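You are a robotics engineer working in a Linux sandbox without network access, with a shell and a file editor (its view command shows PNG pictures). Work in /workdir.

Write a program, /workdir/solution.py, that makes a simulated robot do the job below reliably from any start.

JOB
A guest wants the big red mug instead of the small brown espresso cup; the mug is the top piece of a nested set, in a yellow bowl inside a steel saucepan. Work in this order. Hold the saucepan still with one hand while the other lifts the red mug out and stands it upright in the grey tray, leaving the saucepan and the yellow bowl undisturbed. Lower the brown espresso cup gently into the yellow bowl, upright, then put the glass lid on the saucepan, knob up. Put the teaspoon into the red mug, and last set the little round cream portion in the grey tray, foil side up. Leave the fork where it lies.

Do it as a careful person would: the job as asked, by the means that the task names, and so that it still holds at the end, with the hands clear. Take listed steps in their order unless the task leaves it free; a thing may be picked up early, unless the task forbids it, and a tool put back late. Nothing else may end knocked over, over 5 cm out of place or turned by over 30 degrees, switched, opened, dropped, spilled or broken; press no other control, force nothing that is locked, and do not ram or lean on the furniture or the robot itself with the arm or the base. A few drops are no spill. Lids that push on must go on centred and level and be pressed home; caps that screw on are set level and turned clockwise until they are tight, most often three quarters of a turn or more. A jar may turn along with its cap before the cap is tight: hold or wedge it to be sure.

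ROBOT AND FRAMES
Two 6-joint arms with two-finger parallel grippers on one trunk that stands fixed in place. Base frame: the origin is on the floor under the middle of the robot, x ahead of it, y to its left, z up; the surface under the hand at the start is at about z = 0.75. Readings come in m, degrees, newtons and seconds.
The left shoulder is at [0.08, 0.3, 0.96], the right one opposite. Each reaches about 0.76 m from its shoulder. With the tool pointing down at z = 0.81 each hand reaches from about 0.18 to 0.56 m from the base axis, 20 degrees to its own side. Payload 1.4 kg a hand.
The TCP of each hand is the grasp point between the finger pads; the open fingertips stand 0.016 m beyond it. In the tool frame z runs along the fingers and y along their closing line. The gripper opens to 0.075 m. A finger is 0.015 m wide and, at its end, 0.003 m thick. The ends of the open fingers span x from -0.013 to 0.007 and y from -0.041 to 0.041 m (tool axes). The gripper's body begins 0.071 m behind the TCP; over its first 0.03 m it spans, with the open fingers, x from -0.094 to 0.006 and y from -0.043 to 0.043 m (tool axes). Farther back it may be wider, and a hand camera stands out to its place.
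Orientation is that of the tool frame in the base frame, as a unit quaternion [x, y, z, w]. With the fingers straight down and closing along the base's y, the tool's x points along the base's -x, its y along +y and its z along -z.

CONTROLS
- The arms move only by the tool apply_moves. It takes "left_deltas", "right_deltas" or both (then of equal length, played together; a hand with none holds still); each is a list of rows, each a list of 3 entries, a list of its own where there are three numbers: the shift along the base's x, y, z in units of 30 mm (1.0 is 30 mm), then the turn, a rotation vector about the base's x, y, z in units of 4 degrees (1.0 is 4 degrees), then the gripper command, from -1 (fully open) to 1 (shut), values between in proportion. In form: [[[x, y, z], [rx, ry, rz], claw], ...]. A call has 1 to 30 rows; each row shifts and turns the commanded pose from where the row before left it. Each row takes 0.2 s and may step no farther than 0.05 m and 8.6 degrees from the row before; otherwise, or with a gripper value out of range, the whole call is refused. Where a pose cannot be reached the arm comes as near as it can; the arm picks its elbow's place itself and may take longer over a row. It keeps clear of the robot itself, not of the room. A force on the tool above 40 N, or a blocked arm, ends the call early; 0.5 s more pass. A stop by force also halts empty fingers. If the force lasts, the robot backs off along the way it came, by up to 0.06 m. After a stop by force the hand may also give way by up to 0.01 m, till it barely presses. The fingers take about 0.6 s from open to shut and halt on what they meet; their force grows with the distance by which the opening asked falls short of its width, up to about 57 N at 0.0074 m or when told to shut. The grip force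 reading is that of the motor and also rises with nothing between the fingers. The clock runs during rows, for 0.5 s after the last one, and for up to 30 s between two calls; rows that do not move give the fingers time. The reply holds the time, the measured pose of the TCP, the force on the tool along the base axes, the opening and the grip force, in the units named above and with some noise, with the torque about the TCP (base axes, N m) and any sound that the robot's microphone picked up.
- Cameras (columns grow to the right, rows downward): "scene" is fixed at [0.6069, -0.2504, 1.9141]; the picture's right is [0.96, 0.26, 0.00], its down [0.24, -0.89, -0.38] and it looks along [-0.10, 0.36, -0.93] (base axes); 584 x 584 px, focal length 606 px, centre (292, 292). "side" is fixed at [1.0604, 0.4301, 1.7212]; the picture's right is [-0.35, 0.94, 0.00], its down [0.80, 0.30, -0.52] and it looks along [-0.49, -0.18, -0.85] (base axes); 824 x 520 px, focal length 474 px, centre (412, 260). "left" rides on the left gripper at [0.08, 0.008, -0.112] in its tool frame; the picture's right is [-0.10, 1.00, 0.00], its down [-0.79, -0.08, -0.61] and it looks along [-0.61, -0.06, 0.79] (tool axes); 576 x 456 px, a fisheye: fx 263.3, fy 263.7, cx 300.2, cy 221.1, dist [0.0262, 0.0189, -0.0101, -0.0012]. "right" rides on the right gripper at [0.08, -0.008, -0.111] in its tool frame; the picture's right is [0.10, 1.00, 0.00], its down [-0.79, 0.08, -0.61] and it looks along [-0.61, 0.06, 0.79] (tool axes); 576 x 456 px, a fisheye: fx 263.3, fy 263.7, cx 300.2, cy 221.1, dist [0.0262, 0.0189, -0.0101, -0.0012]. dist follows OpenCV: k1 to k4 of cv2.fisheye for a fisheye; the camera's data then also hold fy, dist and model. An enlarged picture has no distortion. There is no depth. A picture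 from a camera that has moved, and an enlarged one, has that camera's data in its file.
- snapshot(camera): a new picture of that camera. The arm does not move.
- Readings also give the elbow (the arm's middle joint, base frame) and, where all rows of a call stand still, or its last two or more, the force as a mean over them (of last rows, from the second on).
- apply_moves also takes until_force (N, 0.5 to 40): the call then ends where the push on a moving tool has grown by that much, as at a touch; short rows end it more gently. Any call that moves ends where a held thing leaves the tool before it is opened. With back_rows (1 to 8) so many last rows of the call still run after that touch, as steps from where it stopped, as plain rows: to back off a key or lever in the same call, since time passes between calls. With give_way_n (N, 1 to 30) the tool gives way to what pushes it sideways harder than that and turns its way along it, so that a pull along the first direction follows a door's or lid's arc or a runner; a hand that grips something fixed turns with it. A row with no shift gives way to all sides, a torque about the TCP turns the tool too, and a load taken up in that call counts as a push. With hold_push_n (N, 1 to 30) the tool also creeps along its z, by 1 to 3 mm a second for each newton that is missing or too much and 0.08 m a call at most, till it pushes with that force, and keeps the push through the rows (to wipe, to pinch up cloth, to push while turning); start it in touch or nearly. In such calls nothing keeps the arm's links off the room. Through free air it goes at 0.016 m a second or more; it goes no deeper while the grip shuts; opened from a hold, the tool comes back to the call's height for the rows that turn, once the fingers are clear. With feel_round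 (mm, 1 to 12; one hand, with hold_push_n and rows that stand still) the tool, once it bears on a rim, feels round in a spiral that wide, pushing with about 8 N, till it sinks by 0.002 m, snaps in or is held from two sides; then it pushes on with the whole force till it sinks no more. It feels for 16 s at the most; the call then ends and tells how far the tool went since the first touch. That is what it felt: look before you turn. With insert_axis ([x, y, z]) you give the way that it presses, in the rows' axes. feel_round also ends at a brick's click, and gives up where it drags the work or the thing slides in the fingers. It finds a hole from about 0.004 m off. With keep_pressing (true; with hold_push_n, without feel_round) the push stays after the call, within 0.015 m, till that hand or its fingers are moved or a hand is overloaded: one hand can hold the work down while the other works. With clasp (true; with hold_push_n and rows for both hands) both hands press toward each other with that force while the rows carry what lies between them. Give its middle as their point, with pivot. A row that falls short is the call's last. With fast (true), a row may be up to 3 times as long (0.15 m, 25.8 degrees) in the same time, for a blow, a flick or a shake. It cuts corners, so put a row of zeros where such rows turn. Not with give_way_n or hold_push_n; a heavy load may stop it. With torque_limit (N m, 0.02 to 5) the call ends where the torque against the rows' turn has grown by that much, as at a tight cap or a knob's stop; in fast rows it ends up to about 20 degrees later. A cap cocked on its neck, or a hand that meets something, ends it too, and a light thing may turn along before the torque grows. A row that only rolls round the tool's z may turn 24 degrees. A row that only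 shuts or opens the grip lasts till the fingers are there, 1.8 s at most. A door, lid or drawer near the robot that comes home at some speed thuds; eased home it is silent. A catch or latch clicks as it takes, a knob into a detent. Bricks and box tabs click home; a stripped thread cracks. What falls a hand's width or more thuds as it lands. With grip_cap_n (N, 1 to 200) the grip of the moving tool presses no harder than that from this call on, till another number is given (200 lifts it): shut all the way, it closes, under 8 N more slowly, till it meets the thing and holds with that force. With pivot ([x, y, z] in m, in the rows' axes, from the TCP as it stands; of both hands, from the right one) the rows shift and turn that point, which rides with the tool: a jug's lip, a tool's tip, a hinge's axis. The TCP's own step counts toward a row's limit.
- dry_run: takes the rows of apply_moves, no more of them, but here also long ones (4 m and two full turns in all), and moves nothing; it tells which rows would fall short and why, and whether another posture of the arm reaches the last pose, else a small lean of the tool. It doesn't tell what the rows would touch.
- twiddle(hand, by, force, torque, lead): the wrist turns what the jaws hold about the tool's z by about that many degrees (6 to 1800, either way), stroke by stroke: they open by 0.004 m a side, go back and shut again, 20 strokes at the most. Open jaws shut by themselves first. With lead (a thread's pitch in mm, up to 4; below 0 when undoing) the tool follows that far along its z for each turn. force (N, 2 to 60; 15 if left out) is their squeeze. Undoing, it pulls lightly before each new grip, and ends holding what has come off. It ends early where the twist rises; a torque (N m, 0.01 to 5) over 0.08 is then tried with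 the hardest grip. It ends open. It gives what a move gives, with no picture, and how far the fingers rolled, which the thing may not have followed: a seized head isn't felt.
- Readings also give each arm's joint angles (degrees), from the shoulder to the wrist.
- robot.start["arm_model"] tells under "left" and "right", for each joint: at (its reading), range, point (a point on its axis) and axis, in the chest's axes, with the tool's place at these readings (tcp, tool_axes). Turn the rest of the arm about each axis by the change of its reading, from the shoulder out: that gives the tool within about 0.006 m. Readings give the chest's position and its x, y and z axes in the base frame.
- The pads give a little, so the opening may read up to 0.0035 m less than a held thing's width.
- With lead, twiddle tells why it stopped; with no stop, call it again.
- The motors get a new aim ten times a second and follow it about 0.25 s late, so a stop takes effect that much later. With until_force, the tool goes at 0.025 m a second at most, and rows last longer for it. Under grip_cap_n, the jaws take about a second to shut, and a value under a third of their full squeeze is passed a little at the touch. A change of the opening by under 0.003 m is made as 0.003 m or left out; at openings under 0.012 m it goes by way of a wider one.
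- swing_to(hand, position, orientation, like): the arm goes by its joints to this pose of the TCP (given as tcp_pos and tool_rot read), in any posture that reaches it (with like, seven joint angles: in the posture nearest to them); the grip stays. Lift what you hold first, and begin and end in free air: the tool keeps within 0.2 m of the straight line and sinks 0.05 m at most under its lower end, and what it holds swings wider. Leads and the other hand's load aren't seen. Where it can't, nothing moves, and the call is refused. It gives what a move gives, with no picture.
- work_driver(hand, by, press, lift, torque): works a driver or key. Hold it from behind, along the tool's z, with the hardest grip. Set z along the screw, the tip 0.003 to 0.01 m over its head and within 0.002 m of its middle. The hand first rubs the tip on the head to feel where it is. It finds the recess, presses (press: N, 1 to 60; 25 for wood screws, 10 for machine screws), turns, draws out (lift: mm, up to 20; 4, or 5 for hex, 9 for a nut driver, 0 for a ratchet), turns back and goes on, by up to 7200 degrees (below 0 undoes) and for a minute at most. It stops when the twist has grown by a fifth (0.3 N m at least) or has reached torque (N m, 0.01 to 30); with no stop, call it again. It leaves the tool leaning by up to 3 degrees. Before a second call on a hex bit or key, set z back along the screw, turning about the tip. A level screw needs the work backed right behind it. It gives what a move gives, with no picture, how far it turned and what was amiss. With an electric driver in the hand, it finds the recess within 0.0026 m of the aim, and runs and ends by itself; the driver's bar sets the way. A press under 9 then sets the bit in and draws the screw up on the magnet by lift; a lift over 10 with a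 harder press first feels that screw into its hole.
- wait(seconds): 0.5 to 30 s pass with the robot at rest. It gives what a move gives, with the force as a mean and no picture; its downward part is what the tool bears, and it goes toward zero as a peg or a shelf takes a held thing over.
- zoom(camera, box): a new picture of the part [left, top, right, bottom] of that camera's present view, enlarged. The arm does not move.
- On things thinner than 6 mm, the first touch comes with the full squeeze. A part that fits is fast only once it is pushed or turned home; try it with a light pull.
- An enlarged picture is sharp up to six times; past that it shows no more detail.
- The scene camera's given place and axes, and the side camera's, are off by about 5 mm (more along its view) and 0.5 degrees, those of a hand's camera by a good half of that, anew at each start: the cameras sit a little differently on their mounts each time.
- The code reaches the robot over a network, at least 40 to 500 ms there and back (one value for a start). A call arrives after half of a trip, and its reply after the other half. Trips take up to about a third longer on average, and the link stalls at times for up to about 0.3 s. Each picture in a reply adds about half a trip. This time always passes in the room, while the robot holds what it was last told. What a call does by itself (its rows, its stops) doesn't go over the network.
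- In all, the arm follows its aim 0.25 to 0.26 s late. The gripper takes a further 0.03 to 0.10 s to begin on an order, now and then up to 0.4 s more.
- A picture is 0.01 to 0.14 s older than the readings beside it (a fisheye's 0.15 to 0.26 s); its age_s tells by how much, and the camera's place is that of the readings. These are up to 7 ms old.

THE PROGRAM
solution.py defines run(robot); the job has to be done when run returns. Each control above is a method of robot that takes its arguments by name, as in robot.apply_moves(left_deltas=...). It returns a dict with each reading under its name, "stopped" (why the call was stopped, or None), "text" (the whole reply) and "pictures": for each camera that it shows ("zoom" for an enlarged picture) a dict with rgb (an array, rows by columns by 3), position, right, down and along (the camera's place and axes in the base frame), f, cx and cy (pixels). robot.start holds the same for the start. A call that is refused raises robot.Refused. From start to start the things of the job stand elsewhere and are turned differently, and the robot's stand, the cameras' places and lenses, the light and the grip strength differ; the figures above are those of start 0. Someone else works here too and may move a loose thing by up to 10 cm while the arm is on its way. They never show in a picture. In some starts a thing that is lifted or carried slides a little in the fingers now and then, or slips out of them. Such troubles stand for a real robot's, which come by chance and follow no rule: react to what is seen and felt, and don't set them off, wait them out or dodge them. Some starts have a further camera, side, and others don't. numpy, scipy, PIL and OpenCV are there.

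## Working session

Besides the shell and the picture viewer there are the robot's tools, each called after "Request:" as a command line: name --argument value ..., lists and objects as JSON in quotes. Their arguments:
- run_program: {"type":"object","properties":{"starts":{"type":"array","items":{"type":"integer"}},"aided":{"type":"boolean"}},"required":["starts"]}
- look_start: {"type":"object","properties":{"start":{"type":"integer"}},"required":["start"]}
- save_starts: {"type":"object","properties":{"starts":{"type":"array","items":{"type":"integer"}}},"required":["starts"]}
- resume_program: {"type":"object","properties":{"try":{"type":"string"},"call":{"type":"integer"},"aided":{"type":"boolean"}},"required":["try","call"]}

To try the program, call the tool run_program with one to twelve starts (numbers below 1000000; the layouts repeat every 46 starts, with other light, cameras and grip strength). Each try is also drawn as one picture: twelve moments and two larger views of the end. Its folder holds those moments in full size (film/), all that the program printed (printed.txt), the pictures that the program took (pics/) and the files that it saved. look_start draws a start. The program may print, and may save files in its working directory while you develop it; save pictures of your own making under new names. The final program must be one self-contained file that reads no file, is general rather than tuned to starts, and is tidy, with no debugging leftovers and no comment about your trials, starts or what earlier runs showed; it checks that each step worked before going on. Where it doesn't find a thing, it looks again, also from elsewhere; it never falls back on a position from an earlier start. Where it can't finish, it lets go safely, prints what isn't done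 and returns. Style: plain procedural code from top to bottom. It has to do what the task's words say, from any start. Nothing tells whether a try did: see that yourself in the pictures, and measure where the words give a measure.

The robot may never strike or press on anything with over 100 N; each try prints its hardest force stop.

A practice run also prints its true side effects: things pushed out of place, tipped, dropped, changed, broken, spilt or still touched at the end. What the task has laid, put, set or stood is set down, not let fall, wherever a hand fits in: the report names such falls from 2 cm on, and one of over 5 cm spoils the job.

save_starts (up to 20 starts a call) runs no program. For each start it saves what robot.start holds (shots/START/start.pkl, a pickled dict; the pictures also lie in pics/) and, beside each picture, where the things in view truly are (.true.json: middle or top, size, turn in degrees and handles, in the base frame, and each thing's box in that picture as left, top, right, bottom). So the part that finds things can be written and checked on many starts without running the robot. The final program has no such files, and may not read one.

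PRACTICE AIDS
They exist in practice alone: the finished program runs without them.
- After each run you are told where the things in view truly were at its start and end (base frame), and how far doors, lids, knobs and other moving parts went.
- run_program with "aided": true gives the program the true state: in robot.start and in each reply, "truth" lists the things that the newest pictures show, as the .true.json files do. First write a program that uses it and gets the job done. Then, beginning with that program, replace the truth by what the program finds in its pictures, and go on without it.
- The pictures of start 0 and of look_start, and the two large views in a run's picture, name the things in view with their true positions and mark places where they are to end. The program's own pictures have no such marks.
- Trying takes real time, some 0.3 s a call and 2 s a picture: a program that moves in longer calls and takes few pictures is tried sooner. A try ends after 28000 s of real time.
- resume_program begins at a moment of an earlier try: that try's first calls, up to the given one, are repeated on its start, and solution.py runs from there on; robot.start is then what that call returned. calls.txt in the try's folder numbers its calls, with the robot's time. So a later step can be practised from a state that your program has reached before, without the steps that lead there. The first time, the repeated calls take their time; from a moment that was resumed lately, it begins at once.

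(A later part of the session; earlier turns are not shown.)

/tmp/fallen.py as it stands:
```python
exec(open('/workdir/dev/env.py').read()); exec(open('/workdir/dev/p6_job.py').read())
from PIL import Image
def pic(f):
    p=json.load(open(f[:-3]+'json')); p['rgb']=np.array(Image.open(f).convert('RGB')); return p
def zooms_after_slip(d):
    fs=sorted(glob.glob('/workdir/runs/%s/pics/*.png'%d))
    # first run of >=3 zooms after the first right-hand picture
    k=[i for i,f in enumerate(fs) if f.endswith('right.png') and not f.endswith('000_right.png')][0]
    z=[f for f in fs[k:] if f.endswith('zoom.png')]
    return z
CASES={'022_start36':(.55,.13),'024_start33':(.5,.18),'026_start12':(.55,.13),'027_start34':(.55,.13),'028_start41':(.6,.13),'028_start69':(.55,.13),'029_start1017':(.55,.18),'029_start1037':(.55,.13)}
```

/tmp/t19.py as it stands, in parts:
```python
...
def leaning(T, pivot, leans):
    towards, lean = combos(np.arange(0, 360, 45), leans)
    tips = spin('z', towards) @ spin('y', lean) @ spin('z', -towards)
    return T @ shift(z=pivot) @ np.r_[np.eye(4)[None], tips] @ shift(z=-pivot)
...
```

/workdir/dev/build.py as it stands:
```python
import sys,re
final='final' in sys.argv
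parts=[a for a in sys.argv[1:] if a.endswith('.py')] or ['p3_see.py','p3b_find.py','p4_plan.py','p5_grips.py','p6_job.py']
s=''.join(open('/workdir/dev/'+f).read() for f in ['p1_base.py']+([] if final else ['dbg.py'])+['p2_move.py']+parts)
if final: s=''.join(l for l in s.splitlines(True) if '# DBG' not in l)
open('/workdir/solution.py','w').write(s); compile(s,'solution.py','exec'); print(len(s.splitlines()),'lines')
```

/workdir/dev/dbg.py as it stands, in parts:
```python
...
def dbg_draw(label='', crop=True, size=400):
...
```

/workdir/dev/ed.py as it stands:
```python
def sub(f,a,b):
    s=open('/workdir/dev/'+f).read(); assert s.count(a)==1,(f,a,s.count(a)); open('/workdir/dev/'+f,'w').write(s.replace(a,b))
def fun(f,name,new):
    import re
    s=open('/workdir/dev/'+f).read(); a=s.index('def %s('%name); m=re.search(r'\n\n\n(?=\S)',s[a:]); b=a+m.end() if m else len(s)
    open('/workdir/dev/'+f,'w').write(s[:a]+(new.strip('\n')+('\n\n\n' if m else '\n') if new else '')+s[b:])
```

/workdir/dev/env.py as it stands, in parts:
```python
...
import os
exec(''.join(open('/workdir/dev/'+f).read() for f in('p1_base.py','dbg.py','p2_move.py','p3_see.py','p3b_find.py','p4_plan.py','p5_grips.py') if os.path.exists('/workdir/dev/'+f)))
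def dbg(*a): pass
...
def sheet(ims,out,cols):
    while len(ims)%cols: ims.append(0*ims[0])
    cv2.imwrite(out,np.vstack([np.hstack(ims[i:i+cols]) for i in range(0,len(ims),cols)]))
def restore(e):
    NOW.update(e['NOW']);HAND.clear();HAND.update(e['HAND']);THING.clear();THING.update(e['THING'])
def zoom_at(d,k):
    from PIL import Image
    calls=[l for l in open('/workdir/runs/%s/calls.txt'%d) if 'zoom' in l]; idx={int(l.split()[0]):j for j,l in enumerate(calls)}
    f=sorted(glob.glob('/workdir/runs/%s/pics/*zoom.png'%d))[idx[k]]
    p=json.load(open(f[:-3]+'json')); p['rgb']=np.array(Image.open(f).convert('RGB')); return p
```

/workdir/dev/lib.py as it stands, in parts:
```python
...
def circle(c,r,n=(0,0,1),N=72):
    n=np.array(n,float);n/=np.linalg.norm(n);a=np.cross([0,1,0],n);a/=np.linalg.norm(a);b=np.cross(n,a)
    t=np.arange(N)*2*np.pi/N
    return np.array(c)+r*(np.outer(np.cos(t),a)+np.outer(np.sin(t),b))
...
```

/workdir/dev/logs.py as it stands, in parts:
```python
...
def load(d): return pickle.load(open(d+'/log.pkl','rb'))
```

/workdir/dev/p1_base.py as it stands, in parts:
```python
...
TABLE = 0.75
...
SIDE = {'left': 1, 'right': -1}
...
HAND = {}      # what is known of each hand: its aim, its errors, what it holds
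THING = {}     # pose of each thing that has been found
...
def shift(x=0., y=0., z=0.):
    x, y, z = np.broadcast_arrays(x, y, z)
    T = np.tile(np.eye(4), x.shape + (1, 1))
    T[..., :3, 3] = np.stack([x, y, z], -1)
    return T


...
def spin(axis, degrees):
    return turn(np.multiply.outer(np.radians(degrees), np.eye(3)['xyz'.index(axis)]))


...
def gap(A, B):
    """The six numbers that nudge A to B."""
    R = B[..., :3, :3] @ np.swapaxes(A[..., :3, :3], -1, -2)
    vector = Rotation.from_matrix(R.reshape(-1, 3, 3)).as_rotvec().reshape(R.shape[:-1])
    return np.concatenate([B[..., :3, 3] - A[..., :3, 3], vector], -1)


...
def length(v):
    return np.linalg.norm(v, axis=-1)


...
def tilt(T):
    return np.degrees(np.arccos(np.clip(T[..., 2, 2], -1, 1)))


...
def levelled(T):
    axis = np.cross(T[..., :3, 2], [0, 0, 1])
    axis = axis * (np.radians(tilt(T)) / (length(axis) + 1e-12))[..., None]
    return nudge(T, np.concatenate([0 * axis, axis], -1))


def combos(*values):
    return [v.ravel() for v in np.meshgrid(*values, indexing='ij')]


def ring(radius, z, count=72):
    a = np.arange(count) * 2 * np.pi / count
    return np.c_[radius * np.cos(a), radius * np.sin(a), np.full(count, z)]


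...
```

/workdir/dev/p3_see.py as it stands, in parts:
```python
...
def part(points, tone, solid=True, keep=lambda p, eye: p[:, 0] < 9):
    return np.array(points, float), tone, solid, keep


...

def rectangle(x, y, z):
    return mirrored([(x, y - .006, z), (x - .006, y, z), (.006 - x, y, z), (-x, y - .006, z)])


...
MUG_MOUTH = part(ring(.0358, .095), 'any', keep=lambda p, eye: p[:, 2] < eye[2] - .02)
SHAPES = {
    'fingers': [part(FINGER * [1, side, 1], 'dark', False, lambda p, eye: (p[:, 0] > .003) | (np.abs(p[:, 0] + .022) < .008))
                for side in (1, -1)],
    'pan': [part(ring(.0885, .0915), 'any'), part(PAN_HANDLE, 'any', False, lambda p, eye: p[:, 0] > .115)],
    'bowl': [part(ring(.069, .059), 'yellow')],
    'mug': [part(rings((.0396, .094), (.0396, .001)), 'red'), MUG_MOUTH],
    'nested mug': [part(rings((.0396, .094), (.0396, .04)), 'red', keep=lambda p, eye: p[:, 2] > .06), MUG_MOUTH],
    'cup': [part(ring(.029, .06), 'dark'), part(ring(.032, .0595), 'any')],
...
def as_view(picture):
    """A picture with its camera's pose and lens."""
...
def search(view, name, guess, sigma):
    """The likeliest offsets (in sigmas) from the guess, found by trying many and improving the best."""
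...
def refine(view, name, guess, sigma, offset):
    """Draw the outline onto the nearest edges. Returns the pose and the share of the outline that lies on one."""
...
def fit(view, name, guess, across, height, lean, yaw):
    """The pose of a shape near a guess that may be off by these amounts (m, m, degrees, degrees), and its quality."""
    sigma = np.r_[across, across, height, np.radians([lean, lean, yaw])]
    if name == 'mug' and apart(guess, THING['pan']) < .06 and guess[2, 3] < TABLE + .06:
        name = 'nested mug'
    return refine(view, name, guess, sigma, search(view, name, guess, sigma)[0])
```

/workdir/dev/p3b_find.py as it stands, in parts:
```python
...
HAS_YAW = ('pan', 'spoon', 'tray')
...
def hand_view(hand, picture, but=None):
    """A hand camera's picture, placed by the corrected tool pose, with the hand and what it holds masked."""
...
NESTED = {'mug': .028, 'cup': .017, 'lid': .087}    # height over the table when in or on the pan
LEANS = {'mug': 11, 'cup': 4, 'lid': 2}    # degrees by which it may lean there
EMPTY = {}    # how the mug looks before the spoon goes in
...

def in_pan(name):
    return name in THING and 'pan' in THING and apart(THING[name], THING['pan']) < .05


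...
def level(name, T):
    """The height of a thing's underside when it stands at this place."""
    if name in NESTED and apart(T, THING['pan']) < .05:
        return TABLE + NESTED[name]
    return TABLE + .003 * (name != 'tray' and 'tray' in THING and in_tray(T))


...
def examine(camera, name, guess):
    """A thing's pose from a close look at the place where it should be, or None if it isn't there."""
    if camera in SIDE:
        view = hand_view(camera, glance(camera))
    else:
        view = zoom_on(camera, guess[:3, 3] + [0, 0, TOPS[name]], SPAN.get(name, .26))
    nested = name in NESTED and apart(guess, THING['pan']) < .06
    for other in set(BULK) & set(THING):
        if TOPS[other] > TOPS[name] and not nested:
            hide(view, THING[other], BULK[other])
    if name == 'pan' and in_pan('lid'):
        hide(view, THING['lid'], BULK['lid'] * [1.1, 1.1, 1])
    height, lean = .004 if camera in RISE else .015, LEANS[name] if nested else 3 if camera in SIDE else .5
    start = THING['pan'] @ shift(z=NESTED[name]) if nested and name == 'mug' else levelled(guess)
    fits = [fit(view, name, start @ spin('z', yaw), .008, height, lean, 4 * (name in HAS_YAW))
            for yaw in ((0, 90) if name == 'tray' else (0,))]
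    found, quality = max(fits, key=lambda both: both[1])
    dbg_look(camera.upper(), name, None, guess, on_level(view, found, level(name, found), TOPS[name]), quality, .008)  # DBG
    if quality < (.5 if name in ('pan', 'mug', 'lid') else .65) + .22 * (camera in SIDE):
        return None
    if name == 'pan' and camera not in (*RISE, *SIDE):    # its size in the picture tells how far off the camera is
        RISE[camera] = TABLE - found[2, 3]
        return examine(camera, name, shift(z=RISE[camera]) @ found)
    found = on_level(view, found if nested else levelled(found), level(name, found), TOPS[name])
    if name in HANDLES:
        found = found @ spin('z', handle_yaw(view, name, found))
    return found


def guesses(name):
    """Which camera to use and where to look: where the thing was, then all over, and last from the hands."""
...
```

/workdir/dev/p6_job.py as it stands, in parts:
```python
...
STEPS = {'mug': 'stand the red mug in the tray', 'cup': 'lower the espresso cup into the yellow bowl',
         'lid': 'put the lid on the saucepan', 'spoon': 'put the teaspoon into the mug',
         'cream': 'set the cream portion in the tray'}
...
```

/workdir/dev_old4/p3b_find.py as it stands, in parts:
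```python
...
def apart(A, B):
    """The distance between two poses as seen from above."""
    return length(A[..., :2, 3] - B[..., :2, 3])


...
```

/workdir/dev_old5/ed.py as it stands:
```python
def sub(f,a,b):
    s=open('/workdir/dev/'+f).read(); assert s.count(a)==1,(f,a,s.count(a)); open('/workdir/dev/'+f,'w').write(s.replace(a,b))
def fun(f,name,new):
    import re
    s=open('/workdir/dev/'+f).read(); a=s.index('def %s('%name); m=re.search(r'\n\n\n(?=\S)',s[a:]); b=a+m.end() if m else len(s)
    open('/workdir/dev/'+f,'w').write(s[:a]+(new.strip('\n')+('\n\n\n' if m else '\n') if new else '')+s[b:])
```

View /tmp/a.jpg

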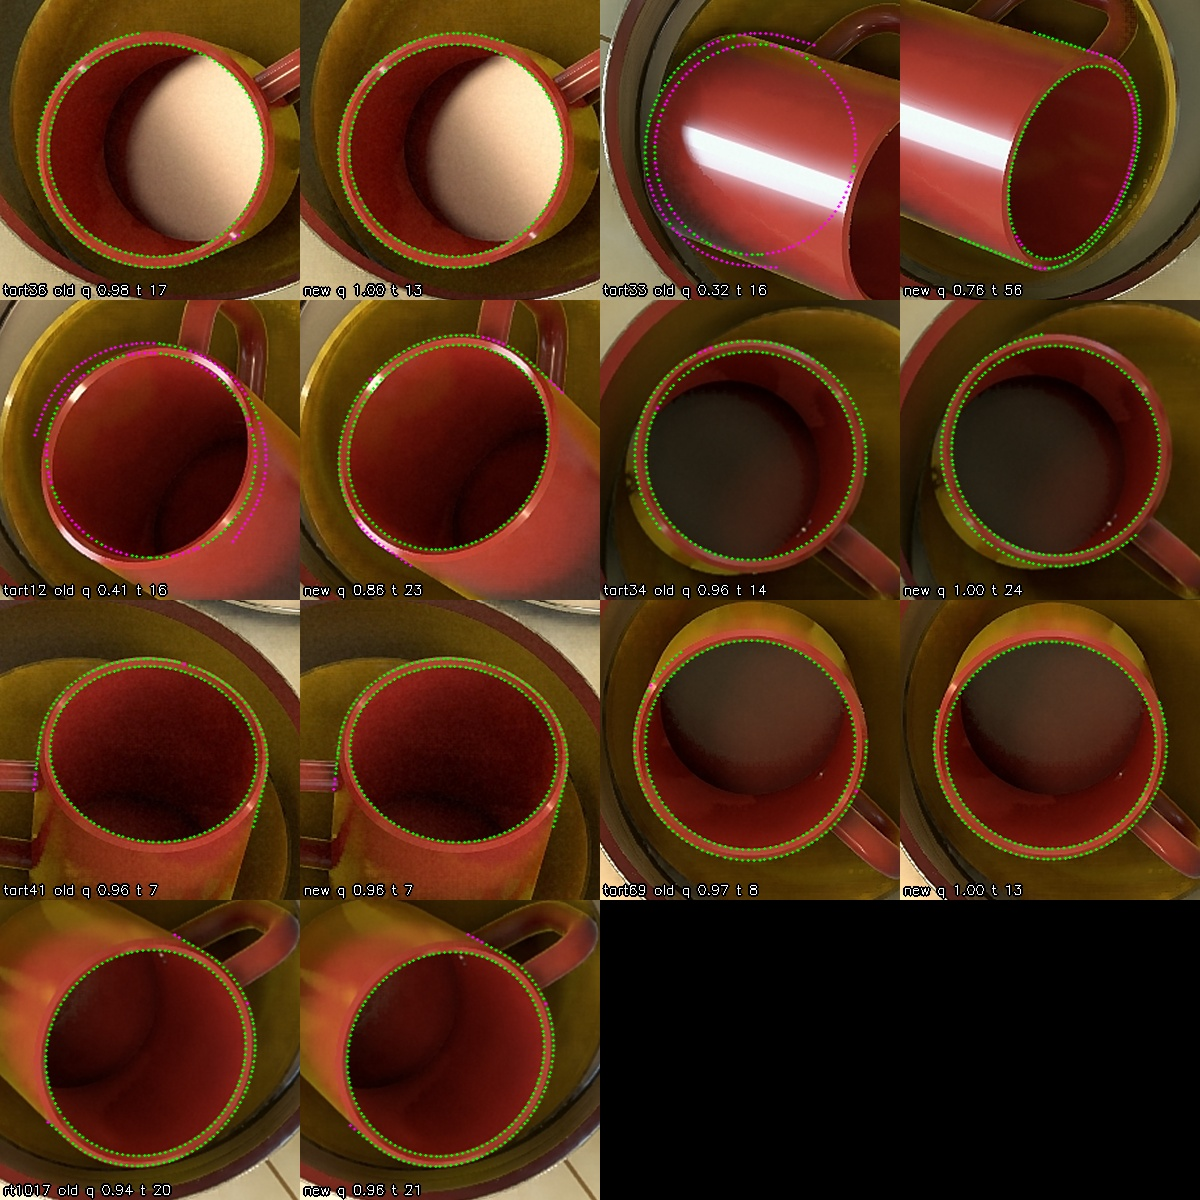

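```bash
cd /workdir; cat > /tmp/t20.py <<'E'
exec(open('/tmp/t19.py').read().split('ims=[]')[0])
ims=[]; d='/workdir/runs/029_start1037/pics/'; THING['pan']=shift(.55,.13,.75); start=THING['pan']@shift(z=.028)
def show(T): return 't%.0f dir %.0f'%(tilt(T),np.degrees(np.arctan2(T[1,2],T[0,2])))
for f in ('077','078','096'):
    v=as_view(pic(d+f+'_zoom.png'))
    try: f0,q0=fit(v,'mug',start,.008,.004,11,0); ims.append(dbg_draw('%s q %.2f %s'%(f,q0,show(f0)),size=330))
    except Exception as e: print(e)
    if f=='096' or q0>.5: F=f0; V=v
R=[fit(V,'mug',g,.012,.006,8,0) for g in leaning(start@shift(z=-.004),.047,[22])]; print(['%.2f '%q+show(T) for T,q in R])
for f in ('087','106','125'):
    v=as_view(pic(d+f+'_right.png')); v['seen']=cv2.circle(0*v['seen'],tuple(int(c) for c in v['centre']),282,1,-1)
    T,q=fit(v,'mug',F,.014,.0105,3.2,0); ims.append(dbg_draw('%s q %.2f %s'%(f,q,show(T)),size=330))
    G=leaning(F,.095,[14]); R=[fit(v,'mug',g,.014,.0105,5,0)+(g,) for g in G]; R.sort(key=lambda r:-r[1]); print(f,'%.2f'%q,['%.2f '%q+show(T) for T,q,g in R])
    T,q=fit(v,'mug',R[0][2],.014,.0105,5,0); ims.append(dbg_draw('wide q %.2f %s'%(q,show(T)),size=330)); print(((T-F)@[0,0,.095,1])*1e3)
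sheet(ims,'/tmp/a.jpg',3)
E
python3 /tmp/t20.py
```

```text
['0.00 t0 dir 0', '0.00 t22 dir 0', '0.00 t22 dir 45', '0.00 t22 dir 90', '0.00 t22 dir 135', '0.00 t22 dir 180', '0.00 t22 dir -135', '0.00 t22 dir -90', '0.00 t22 dir -45']
087 0.37 ['0.84 t25 dir 121', '0.78 t26 dir 118', '0.78 t26 dir 119', '0.40 t9 dir 64', '0.36 t7 dir 9', '0.35 t19 dir -89', '0.31 t17 dir -139', '0.24 t20 dir 57', '0.20 t20 dir 40']
[ 21.062  20.129 -24.107   0.   ]
106 0.29 ['0.85 t25 dir 119', '0.82 t26 dir 117', '0.47 t26 dir 85', '0.42 t19 dir 140', '0.37 t13 dir 138', '0.35 t21 dir -80', '0.32 t13 dir -54', '0.31 t21 dir 11', '0.29 t20 dir -137']
[ 18.632  16.312 -26.229   0.   ]
125 0.27 ['0.83 t26 dir 118', '0.81 t26 dir 116', '0.58 t22 dir 131', '0.50 t29 dir 82', '0.36 t7 dir 54', '0.34 t21 dir 12', '0.31 t18 dir -68', '0.31 t17 dir -102', '0.29 t19 dir -123']
[ 16.517  14.148 -24.975   0.   ]
```

View /tmp/a.jpg

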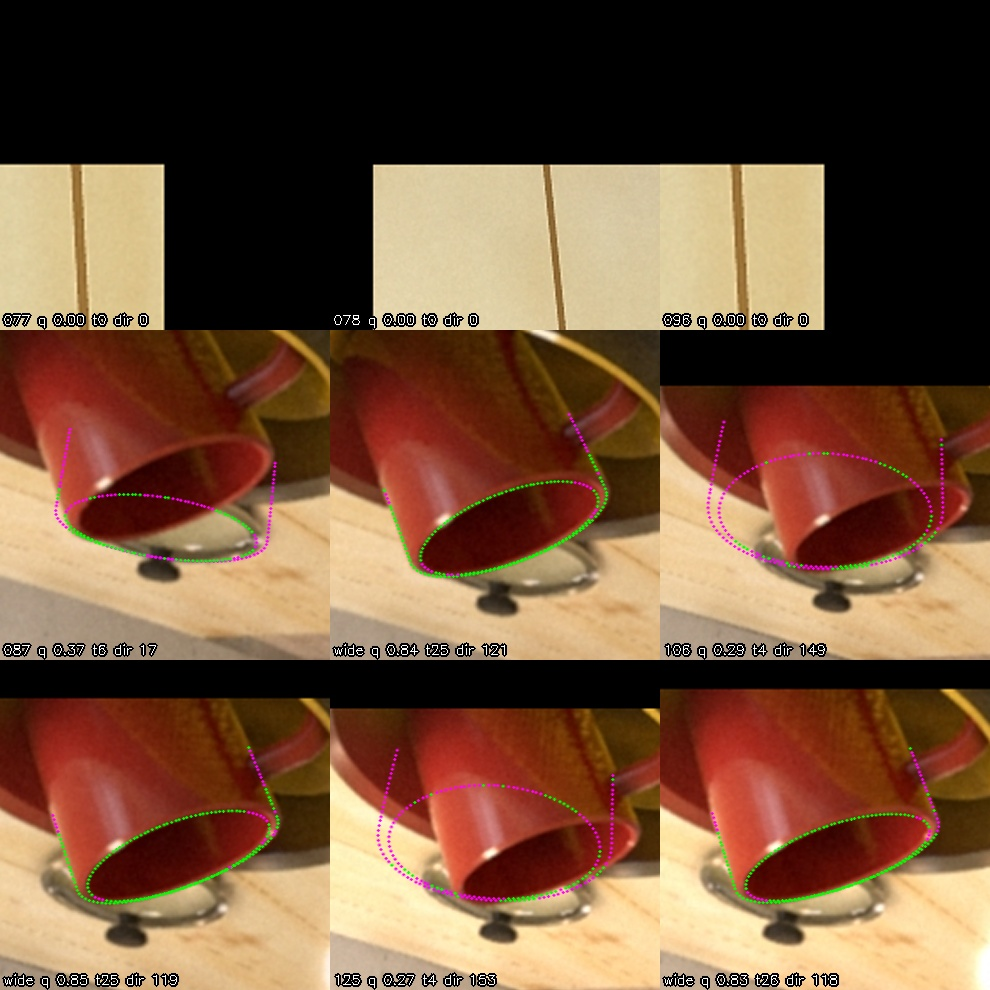

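```bash
cd /workdir; python3 - <<'E'
from PIL import Image
d='runs/029_start1037/pics/'
fs=['000_scene','075_zoom','076_zoom','077_zoom','078_zoom','079_zoom','080_zoom','094_zoom']
W=Image.new('RGB',(1400,700))
for i,f in enumerate(fs):
    im=Image.open(d+f+'.png').convert('RGB'); im.thumbnail((350,350)); W.paste(im,(i%4*350,i//4*350))
W.save('/tmp/a.jpg',quality=88)
E
cat runs/029_start1037/pics/000_scene.json | head -c 600; ls runs/029_start1037
```

```text
{"position": [0.4789, 0.4438, 1.9292], "right": [-0.9966, 0.0824, 0.0], "down": [0.0777, 0.9406, -0.3305], "along": [-0.0272, -0.3294, -0.9438], "f": 542.6, "cx": 292.0, "cy": 292.0, "age_s": 0.084}calls.txt
film
film.png
pics
printed.txt
solution.py
```

View /tmp/a.jpg

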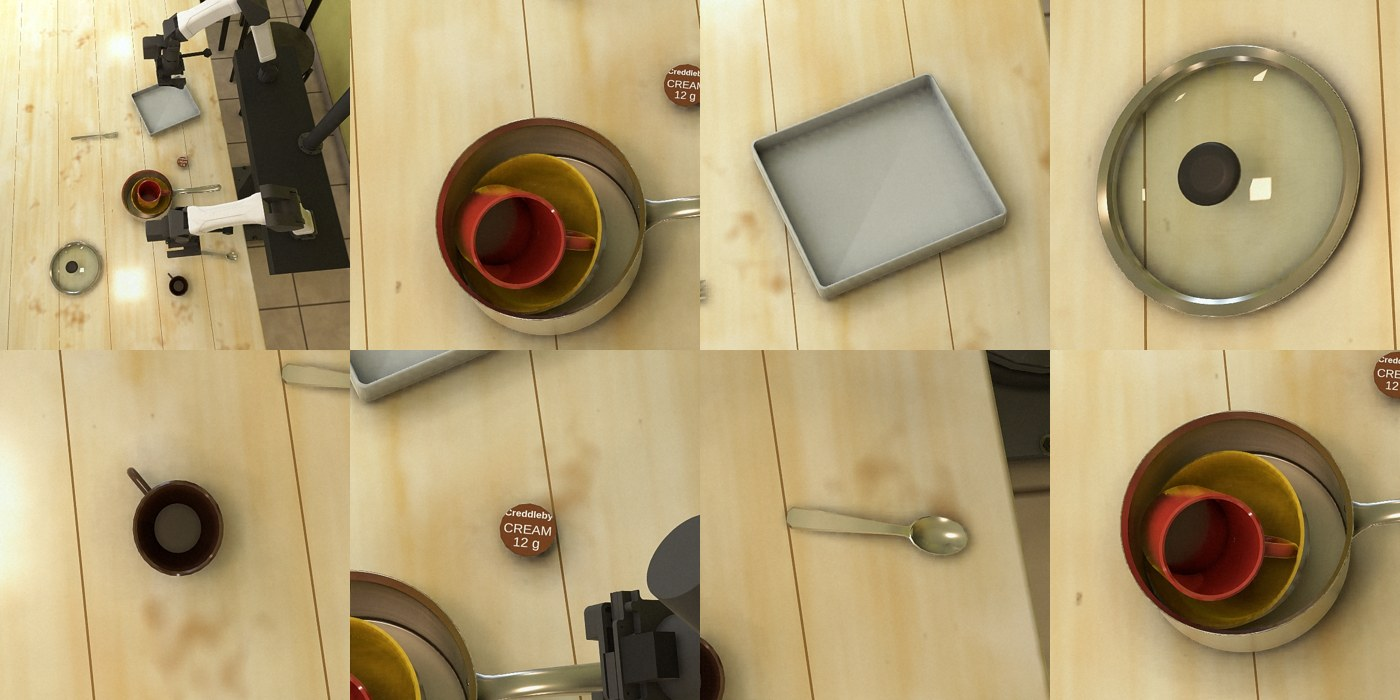

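```bash
cd /workdir; cat > /tmp/t21.py <<'E'
exec(open('/tmp/t19.py').read().split('ims=[]')[0])
from multiprocessing import Pool
def show(T): return 't%.0f dir %.0f'%(tilt(T),np.degrees(np.arctan2(T[1,2],T[0,2])))
FILES={'022_start36':'080','024_start33':'092','026_start12':'078','027_start34':'082','028_start41':'076','028_start69':'076','029_start1017':'074','029_start1037':'075'}
TT={'022_start36':14,'024_start33':57,'026_start12':24,'027_start34':18,'028_start41':7,'028_start69':13,'029_start1037':'25 120'}
def through(p,eye):
    at=p+(eye-p)*((.095-p[:,2])/(eye[2]-p[:,2]))[:,None]
    return length(at[:,:2])<.033
if len(sys.argv)>1:
    SHAPES['nested mug']=SHAPES['nested mug']+[part(ring(float(sys.argv[1]),float(sys.argv[2])),'any',keep=through)]
def job(d):
    THING['pan']=shift(*CASES[d],.75); start=THING['pan']@shift(z=.028)
    v=as_view(pic('/workdir/runs/%s/pics/%s_zoom.png'%(d,FILES[d])))
    f0,q0=fit(v,'mug',start,.008,.004,11,0); a=dbg_draw('%s old q %.2f %s'%(d[-6:],q0,show(f0)),size=300)
    R=[fit(v,'mug',g,.012,.006,8,0)+(g,) for g in leaning(start@shift(z=-.004),.047,[22,50])]
    R.sort(key=lambda r:-r[1]); print(d,TT.get(d),'old %.2f %s'%(q0,show(f0)),['%.2f %s'%(q,show(T)) for T,q,g in R[:5]])
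    T,q=fit(v,'mug',R[0][2],.012,.006,8,0); return [a,dbg_draw('new q %.2f %s'%(q,show(T)),size=300)]
with Pool(4) as p: ims=sum(p.map(job,FILES),[])
sheet(ims,'/tmp/a.jpg',4)
E
python3 /tmp/t21.py; echo; python3 /tmp/t21.py .0355 .006
```

```text
026_start12 24 old 0.41 t16 dir 139 ['0.86 t23 dir -130', '0.77 t15 dir -139', '0.61 t24 dir 59', '0.57 t25 dir 65', '0.53 t19 dir -144']
028_start41 7 old 0.96 t7 dir 120 ['0.96 t7 dir 121', '0.96 t7 dir 121', '0.95 t7 dir 122', '0.95 t7 dir 121', '0.95 t7 dir 122']
027_start34 18 old 0.96 t14 dir 131 ['0.99 t20 dir 118', '0.98 t20 dir 127', '0.98 t17 dir 116', '0.97 t26 dir 130', '0.97 t23 dir 155']
029_start1037 25 120 old 0.82 t11 dir 71 ['0.97 t30 dir 128', '0.89 t26 dir 138', '0.85 t23 dir 116', '0.84 t10 dir 38', '0.83 t11 dir 40']
024_start33 57 old 0.32 t16 dir -63 ['0.80 t56 dir 91', '0.54 t68 dir -42', '0.52 t69 dir -2', '0.39 t59 dir -137', '0.38 t53 dir 179']
028_start69 13 old 0.97 t8 dir 121 ['1.00 t11 dir 119', '1.00 t11 dir 134', '1.00 t11 dir 129', '1.00 t5 dir -90', '1.00 t6 dir -111']
022_start36 14 old 0.98 t17 dir 62 ['1.00 t13 dir 64', '1.00 t14 dir 58', '1.00 t12 dir 58', '0.99 t17 dir 64', '0.98 t19 dir 78']
029_start1017 None old 0.94 t20 dir 118 ['0.96 t20 dir 120', '0.95 t20 dir 121', '0.94 t20 dir 119', '0.94 t20 dir 118', '0.91 t20 dir 116']

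022_start36 14 old 0.96 t14 dir 56 ['0.96 t13 dir 57', '0.95 t15 dir 58', '0.86 t14 dir 42', '0.81 t21 dir 84', '0.81 t14 dir 119']
028_start41 7 old 0.90 t7 dir 118 ['0.94 t7 dir 124', '0.94 t7 dir 124', '0.90 t7 dir 114', '0.90 t8 dir 117', '0.90 t7 dir 116']
024_start33 57 old 0.32 t12 dir -57 ['0.80 t56 dir 91', '0.54 t68 dir -42', '0.52 t69 dir -2', '0.39 t59 dir -137', '0.38 t53 dir 179']
029_start1017 None old 0.83 t20 dir 114 ['0.92 t20 dir 118', '0.92 t20 dir 118', '0.90 t20 dir 117', '0.85 t20 dir 115', '0.58 t10 dir 140']
026_start12 24 old 0.35 t17 dir 137 ['0.84 t23 dir -132', '0.41 t10 dir 79', '0.40 t57 dir -135', '0.37 t18 dir 159', '0.37 t21 dir 111']
028_start69 13 old 0.83 t7 dir 116 ['0.95 t14 dir 122', '0.95 t14 dir 120', '0.91 t6 dir 149', '0.91 t6 dir 149', '0.91 t6 dir 149']
027_start34 18 old 0.77 t12 dir 125 ['0.93 t17 dir 157', '0.85 t15 dir 166', '0.82 t18 dir 142', '0.82 t15 dir 128', '0.81 t12 dir 141']
029_start1037 25 120 old 0.67 t18 dir 103 ['0.90 t32 dir 130', '0.71 t11 dir 34', '0.69 t6 dir 50', '0.68 t22 dir 147', '0.68 t15 dir 56']
```

View /tmp/a.jpg

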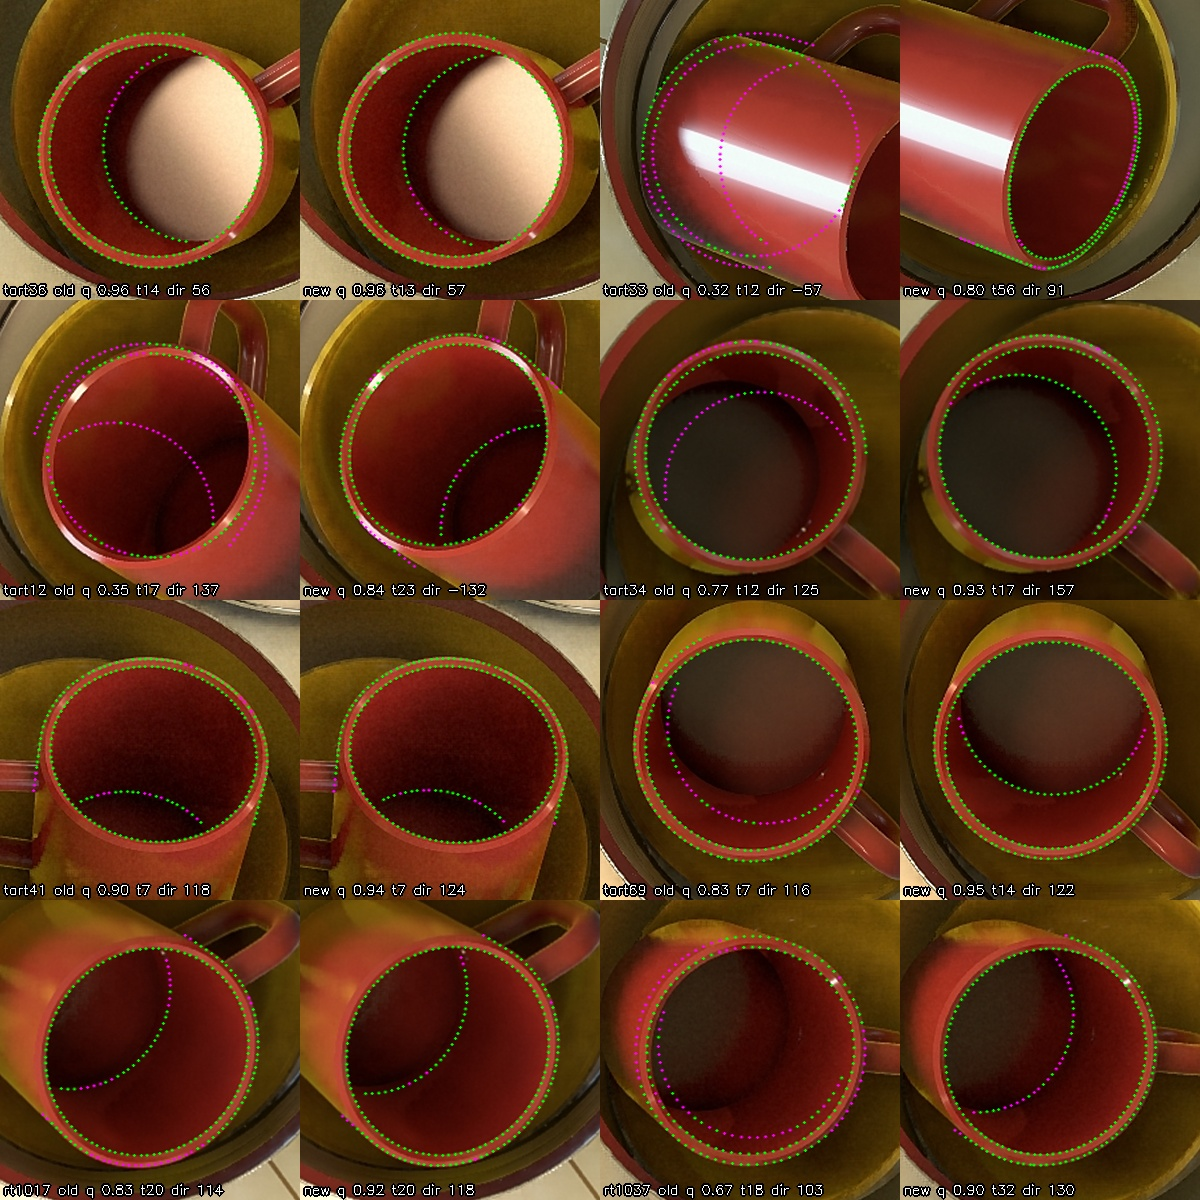

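```bash
cd /workdir; cat > /tmp/e4.py <<'E'
exec(open('/workdir/dev/ed.py').read())
sub('p3_see.py','''def rectangle(x, y, z):''','''def through_mouth(points, eye):
    """Which points inside the mug the eye can see."""
    share = (.095 - points[:, 2:]) / max(eye[2] - points[0, 2], 1e-6)
    return length((points + share * (eye - points))[:, :2]) < .033


def rectangle(x, y, z):''')
sub('p3_see.py','''keep=lambda p, eye: p[:, 2] > .06), MUG_MOUTH],''','''keep=lambda p, eye: p[:, 2] > .06), MUG_MOUTH,
                   part(ring(.035, .006), 'any', keep=through_mouth)],''')
sub('p3_see.py','''apart(guess, THING['pan']) < .06 and guess[2, 3] < TABLE + .06:
        name = 'nested mug'
    return refine(view, name, guess, sigma, search(view, name, guess, sigma)[0])
''','''over_pan(guess) and guess[2, 3] < TABLE + .075:
        name = 'nested mug'
    return refine(view, name, guess, sigma, search(view, name, guess, sigma)[0])


def best_fit(view, name, guesses, *doubts):
    """The best of the fits from several guesses. A very good one ends the search."""
    best = guesses[0], 0.
    for guess in guesses:
        best = max(best, fit(view, name, guess, *doubts), key=lambda both: both[1])
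        if best[1] > .92:
            break
    return best


def leaning(T, pivot, leans):
    """A pose, and the same tipped every way by these angles about a point on its axis."""
    lean, towards = combos(leans, np.arange(0, 360, 45))
    tips = spin('z', towards) @ spin('y', lean) @ spin('z', -towards)
    return T @ shift(z=pivot) @ np.r_[[np.eye(4)], tips] @ shift(z=-pivot)
''')
sub('p3b_find.py','''def in_pan(name):
    return name in THING and 'pan' in THING and apart(THING[name], THING['pan']) < .05
''','''def over_pan(T):
    return 'pan' in THING and apart(T, THING['pan']) < .075


def in_pan(name):
    return name in THING and over_pan(THING[name])
''')
sub('p3b_find.py',"if name in NESTED and apart(T, THING['pan']) < .05:","if name in NESTED and over_pan(T):")
sub('p3b_find.py',"nested = name in NESTED and apart(guess, THING['pan']) < .06","nested = name in NESTED and over_pan(guess)")
sub('p3b_find.py','''    start = THING['pan'] @ shift(z=NESTED[name]) if nested and name == 'mug' else levelled(guess)
    fits = [fit(view, name, start @ spin('z', yaw), .008, height, lean, 4 * (name in HAS_YAW))
            for yaw in ((0, 90) if name == 'tray' else (0,))]
    found, quality = max(fits, key=lambda both: both[1])
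''','''    starts = levelled(guess) @ spin('z', [0, 90] if name == 'tray' else [0])
    if nested and name == 'mug':    # it may lie any way in the bowl
        starts = leaning(THING['pan'] @ shift(z=NESTED['mug']), .047, [22, 45, 68])
    found, quality = best_fit(view, name, starts, .011 if len(starts) > 2 else .008, height, lean, 4 * (name in HAS_YAW))
''')
sub('p3b_find.py',"LEANS = {'mug': 11,","LEANS = {'mug': 9,")
E
python3 /tmp/e4.py; cat > /tmp/t22.py <<'E'
exec(open('/tmp/fallen.py').read())
from multiprocessing import Pool
def show(T): return 't%.0f dir %.0f'%(tilt(T),np.degrees(np.arctan2(T[1,2],T[0,2])))
N=[0]; fit0=fit
def fit(*a): N[0]+=1; return fit0(*a)
def job(d):
    L=[e for e in load('/workdir/runs/'+d) if e['kind']=='look' and e['name']=='mug']
    out=d
    for e in [e for e in L if e['hand']=='SCENE'][:2]:
        restore(e); v=as_view(zoom_at(d,e['call'])); N[0]=0
        if not over_pan(e['found']): continue
        T,q=best_fit(v,'mug',leaning(THING['pan']@shift(z=.028),.047,[22,45,68]),.011,.008,9,0)
        out+=' | old %.2f %s new %.2f %s n%d'%(e['quality'],show(e['found']),q,show(T),N[0])
    for e in [e for e in L if e['hand']=='right' and e['doubt']>0 and e['pic'] is not None][:3]:
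        restore(e); doubt=e['doubt']
        T,q=fit(hand_view('right',e['pic']),'mug',THING['mug'],doubt,.75*doubt,200*doubt+.4,0); out+=' %.2f>%.2f/%.1f'%(e['quality'],q,length(gap(T,e['found'])[:3])*1e3)
    return out
with Pool(4) as p:
    for o in p.imap(job,[os.path.basename(d) for d in sorted(glob.glob('/workdir/runs/02[78]_*'))]): print(o)
E
python3 /tmp/t22.py
```

```text
027_start23 | old 0.88 t7 dir 165 new 0.90 t6 dir -175 n25 | old 0.97 t13 dir 131 new 0.96 t9 dir 129 n1 0.87>0.87/0.0 0.87>0.87/0.0 0.72>0.72/0.0
027_start24 | old 0.92 t8 dir 168 new 0.91 t6 dir 173 n25 | old 0.97 t9 dir 145 new 0.97 t10 dir 122 n1 0.82>0.82/0.0 0.87>0.87/0.0 0.68>0.68/0.0
027_start27 | old 0.93 t6 dir 163 new 0.90 t6 dir 169 n25 | old 0.98 t10 dir 117 new 0.93 t9 dir 122 n1 0.84>0.84/0.0 0.76>0.76/0.0 0.86>0.86/0.0
027_start29 | old 0.97 t5 dir 166 new 0.95 t7 dir 180 n1 | old 0.96 t8 dir 119 new 0.96 t10 dir 128 n1 0.82>0.82/0.0 0.82>0.82/0.0 0.74>0.74/0.0
027_start30 | old 0.96 t6 dir 176 new 0.94 t6 dir 171 n1 | old 0.95 t9 dir 127 new 0.93 t9 dir 126 n1 0.79>0.79/0.0 0.82>0.82/0.0 0.70>0.70/0.0
027_start31 | old 0.99 t8 dir -167 new 0.98 t6 dir 174 n1 | old 0.96 t9 dir 136 new 0.94 t10 dir 121 n1 0.81>0.81/0.0 0.88>0.88/0.0 0.73>0.73/0.0
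027_start32 | old 0.94 t5 dir 148 new 0.93 t8 dir 175 n2 | old 0.98 t7 dir 124 new 0.95 t11 dir 125 n2 0.86>0.86/0.0 0.83>0.83/0.0 0.80>0.80/0.0
027_start34 | old 0.83 t7 dir 175 new 0.87 t6 dir -179 n25 | old 0.91 t11 dir 134 new 0.91 t9 dir 124 n25 0.85>0.85/0.0 0.87>0.87/0.0 0.71>0.71/0.0
027_start35 | old 0.97 t5 dir 149 new 0.94 t7 dir 178 n1 | old 0.98 t7 dir 126 new 0.92 t10 dir 129 n2 0.82>0.82/0.0 0.84>0.84/0.0 0.69>0.69/0.0
027_start37 | old 0.98 t7 dir 157 new 0.93 t6 dir -178 n1 | old 0.98 t10 dir 129 new 0.94 t9 dir 124 n1 0.87>0.87/0.0 0.77>0.77/0.0 0.70>0.70/0.0
027_start38 | old 0.94 t6 dir 164 new 0.91 t8 dir 178 n25 | old 0.99 t9 dir 119 new 0.98 t10 dir 132 n1 0.83>0.83/0.0 0.80>0.80/0.0 0.85>0.85/0.0
027_start39 | old 0.95 t5 dir -167 new 0.94 t7 dir 178 n1 | old 0.98 t7 dir 133 new 0.95 t10 dir 128 n1 0.87>0.87/0.0 0.83>0.83/0.0 0.81>0.81/0.0
028_start117 | old 0.87 t6 dir 164 new 0.91 t6 dir -177 n25 | old 0.95 t10 dir 128 new 0.93 t9 dir 121 n1 0.91>0.91/0.0 0.82>0.82/0.0 0.74>0.74/0.0
028_start34 | old 0.83 t7 dir 175 new 0.86 t6 dir -179 n25 | old 0.90 t11 dir 133 new 0.91 t9 dir 124 n25 0.85>0.85/0.0 0.86>0.86/0.0 0.72>0.72/0.0
028_start38 | old 0.93 t6 dir 164 new 0.91 t8 dir 178 n25 | old 0.99 t9 dir 119 new 0.98 t10 dir 132 n1 0.82>0.82/0.0 0.80>0.80/0.0 0.86>0.86/0.0
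028_start40 | old 0.95 t7 dir -166 new 0.94 t6 dir 167 n1 | old 0.95 t8 dir 131 new 0.95 t10 dir 124 n8 0.81>0.81/0.0 0.86>0.86/0.0 0.74>0.74/0.0
028_start41 | old 0.96 t7 dir -174 new 0.95 t7 dir 173 n1 | old 0.92 t9 dir 129 new 0.90 t10 dir 127 n25 0.85>0.85/0.0 0.79>0.79/0.0 0.70>0.70/0.0
028_start43 | old 0.98 t8 dir -171 new 0.97 t7 dir 169 n1 | old 0.94 t9 dir 137 new 0.93 t10 dir 124 n1 0.85>0.85/0.0 0.87>0.87/0.0 0.75>0.75/0.0
028_start44 | old 0.82 t6 dir 163 new 0.91 t6 dir -175 n25 | old 0.95 t7 dir 135 new 0.95 t10 dir 120 n1 0.84>0.84/0.0 0.84>0.84/0.0 0.74>0.74/0.0
028_start45 | old 0.97 t5 dir -171 new 0.94 t6 dir 174 n1 | old 0.95 t8 dir 124 new 0.92 t8 dir 125 n1 0.81>0.81/0.0 0.83>0.83/0.0 0.72>0.72/0.0
028_start49 | old 0.97 t8 dir -171 new 0.95 t7 dir 173 n1 | old 0.92 t9 dir 136 new 0.91 t10 dir 126 n25 0.87>0.87/0.0 0.86>0.86/0.0 0.85>0.85/0.0
028_start69 | old 0.94 t6 dir 155 new 0.90 t7 dir 179 n25 | old 1.00 t7 dir 130 new 0.97 t10 dir 122 n1 0.84>0.84/0.0 0.83>0.83/0.0 0.80>0.80/0.0
028_start82 | old 0.96 t6 dir 167 new 0.95 t7 dir 179 n1 | old 0.97 t9 dir 120 new 0.95 t10 dir 130 n1 0.88>0.88/0.0 0.78>0.78/0.0 0.78>0.78/0.0
028_start88 | old 0.97 t7 dir 164 new 0.94 t7 dir -176 n1 | old 0.98 t11 dir 128 new 0.94 t9 dir 128 n1 0.84>0.84/0.0 0.85>0.85/0.0 0.72>0.72/0.0
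```

```bash
cd /workdir; sed -i 's/if best\[1\] > .92:/if best[1] > .88:/' dev/p3_see.py; cat > dev/x_drop.py <<'E'


class Dropper:
    """Practice fixture: opens the jaws once per thing, some rows after the grip, to exercise the recoveries."""
    def __init__(self, robot):
        self.robot, self.start, self.Refused = robot, robot.start, robot.Refused
        rng = np.random.default_rng(int(abs(robot.start['left_tcp_pos'][0] * 3 + robot.start['right_tcp_pos'][1] * 7) * 1e4))
        self.left = {n: int(rng.integers(*r)) for n, r in DROPS.items()}
    def __getattr__(self, name):
        return getattr(self.robot, name)
    def apply_moves(self, **a):
        for hand in SIDE:
            name, rows = HAND[hand]['holds'], a.get(hand + '_deltas')
            if rows and name in self.left:
                if len(rows) < self.left[name]:
                    self.left[name] -= len(rows)
                else:
                    k = self.left.pop(name)
                    rest = [[r[0], r[1], -1. if name != 'mug' else .4] for r in rows[k:k + 3]]
                    self.robot.apply_moves(**{hand + '_deltas': rows[:k] + rest + [[[0, 0, 0], [0, 0, 0], -1. if name != 'mug' else .4]] * 2})
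                    reply = dict(self.robot.apply_moves(**{hand + '_deltas': [[[0, 0, 0], [0, 0, 0], 1.]]}))
                    reply['stopped'] = 'test drop of the ' + name
                    return reply
        return self.robot.apply_moves(**a)


_run = run
def run(robot):
    for name in list(STEPS):
        if name not in KEEP: del STEPS[name]
    _run(Dropper(robot))
E
cp dev/x_drop.py dev/x_dropmug.py; echo "DROPS = dict(mug=(13, 21)); KEEP = ['mug']" >> dev/x_dropmug.py; python3 dev/build.py p3_see.py p3b_find.py p4_plan.py p5_grips.py p6_job.py x_dropmug.py
```

```text
1578 lines
```

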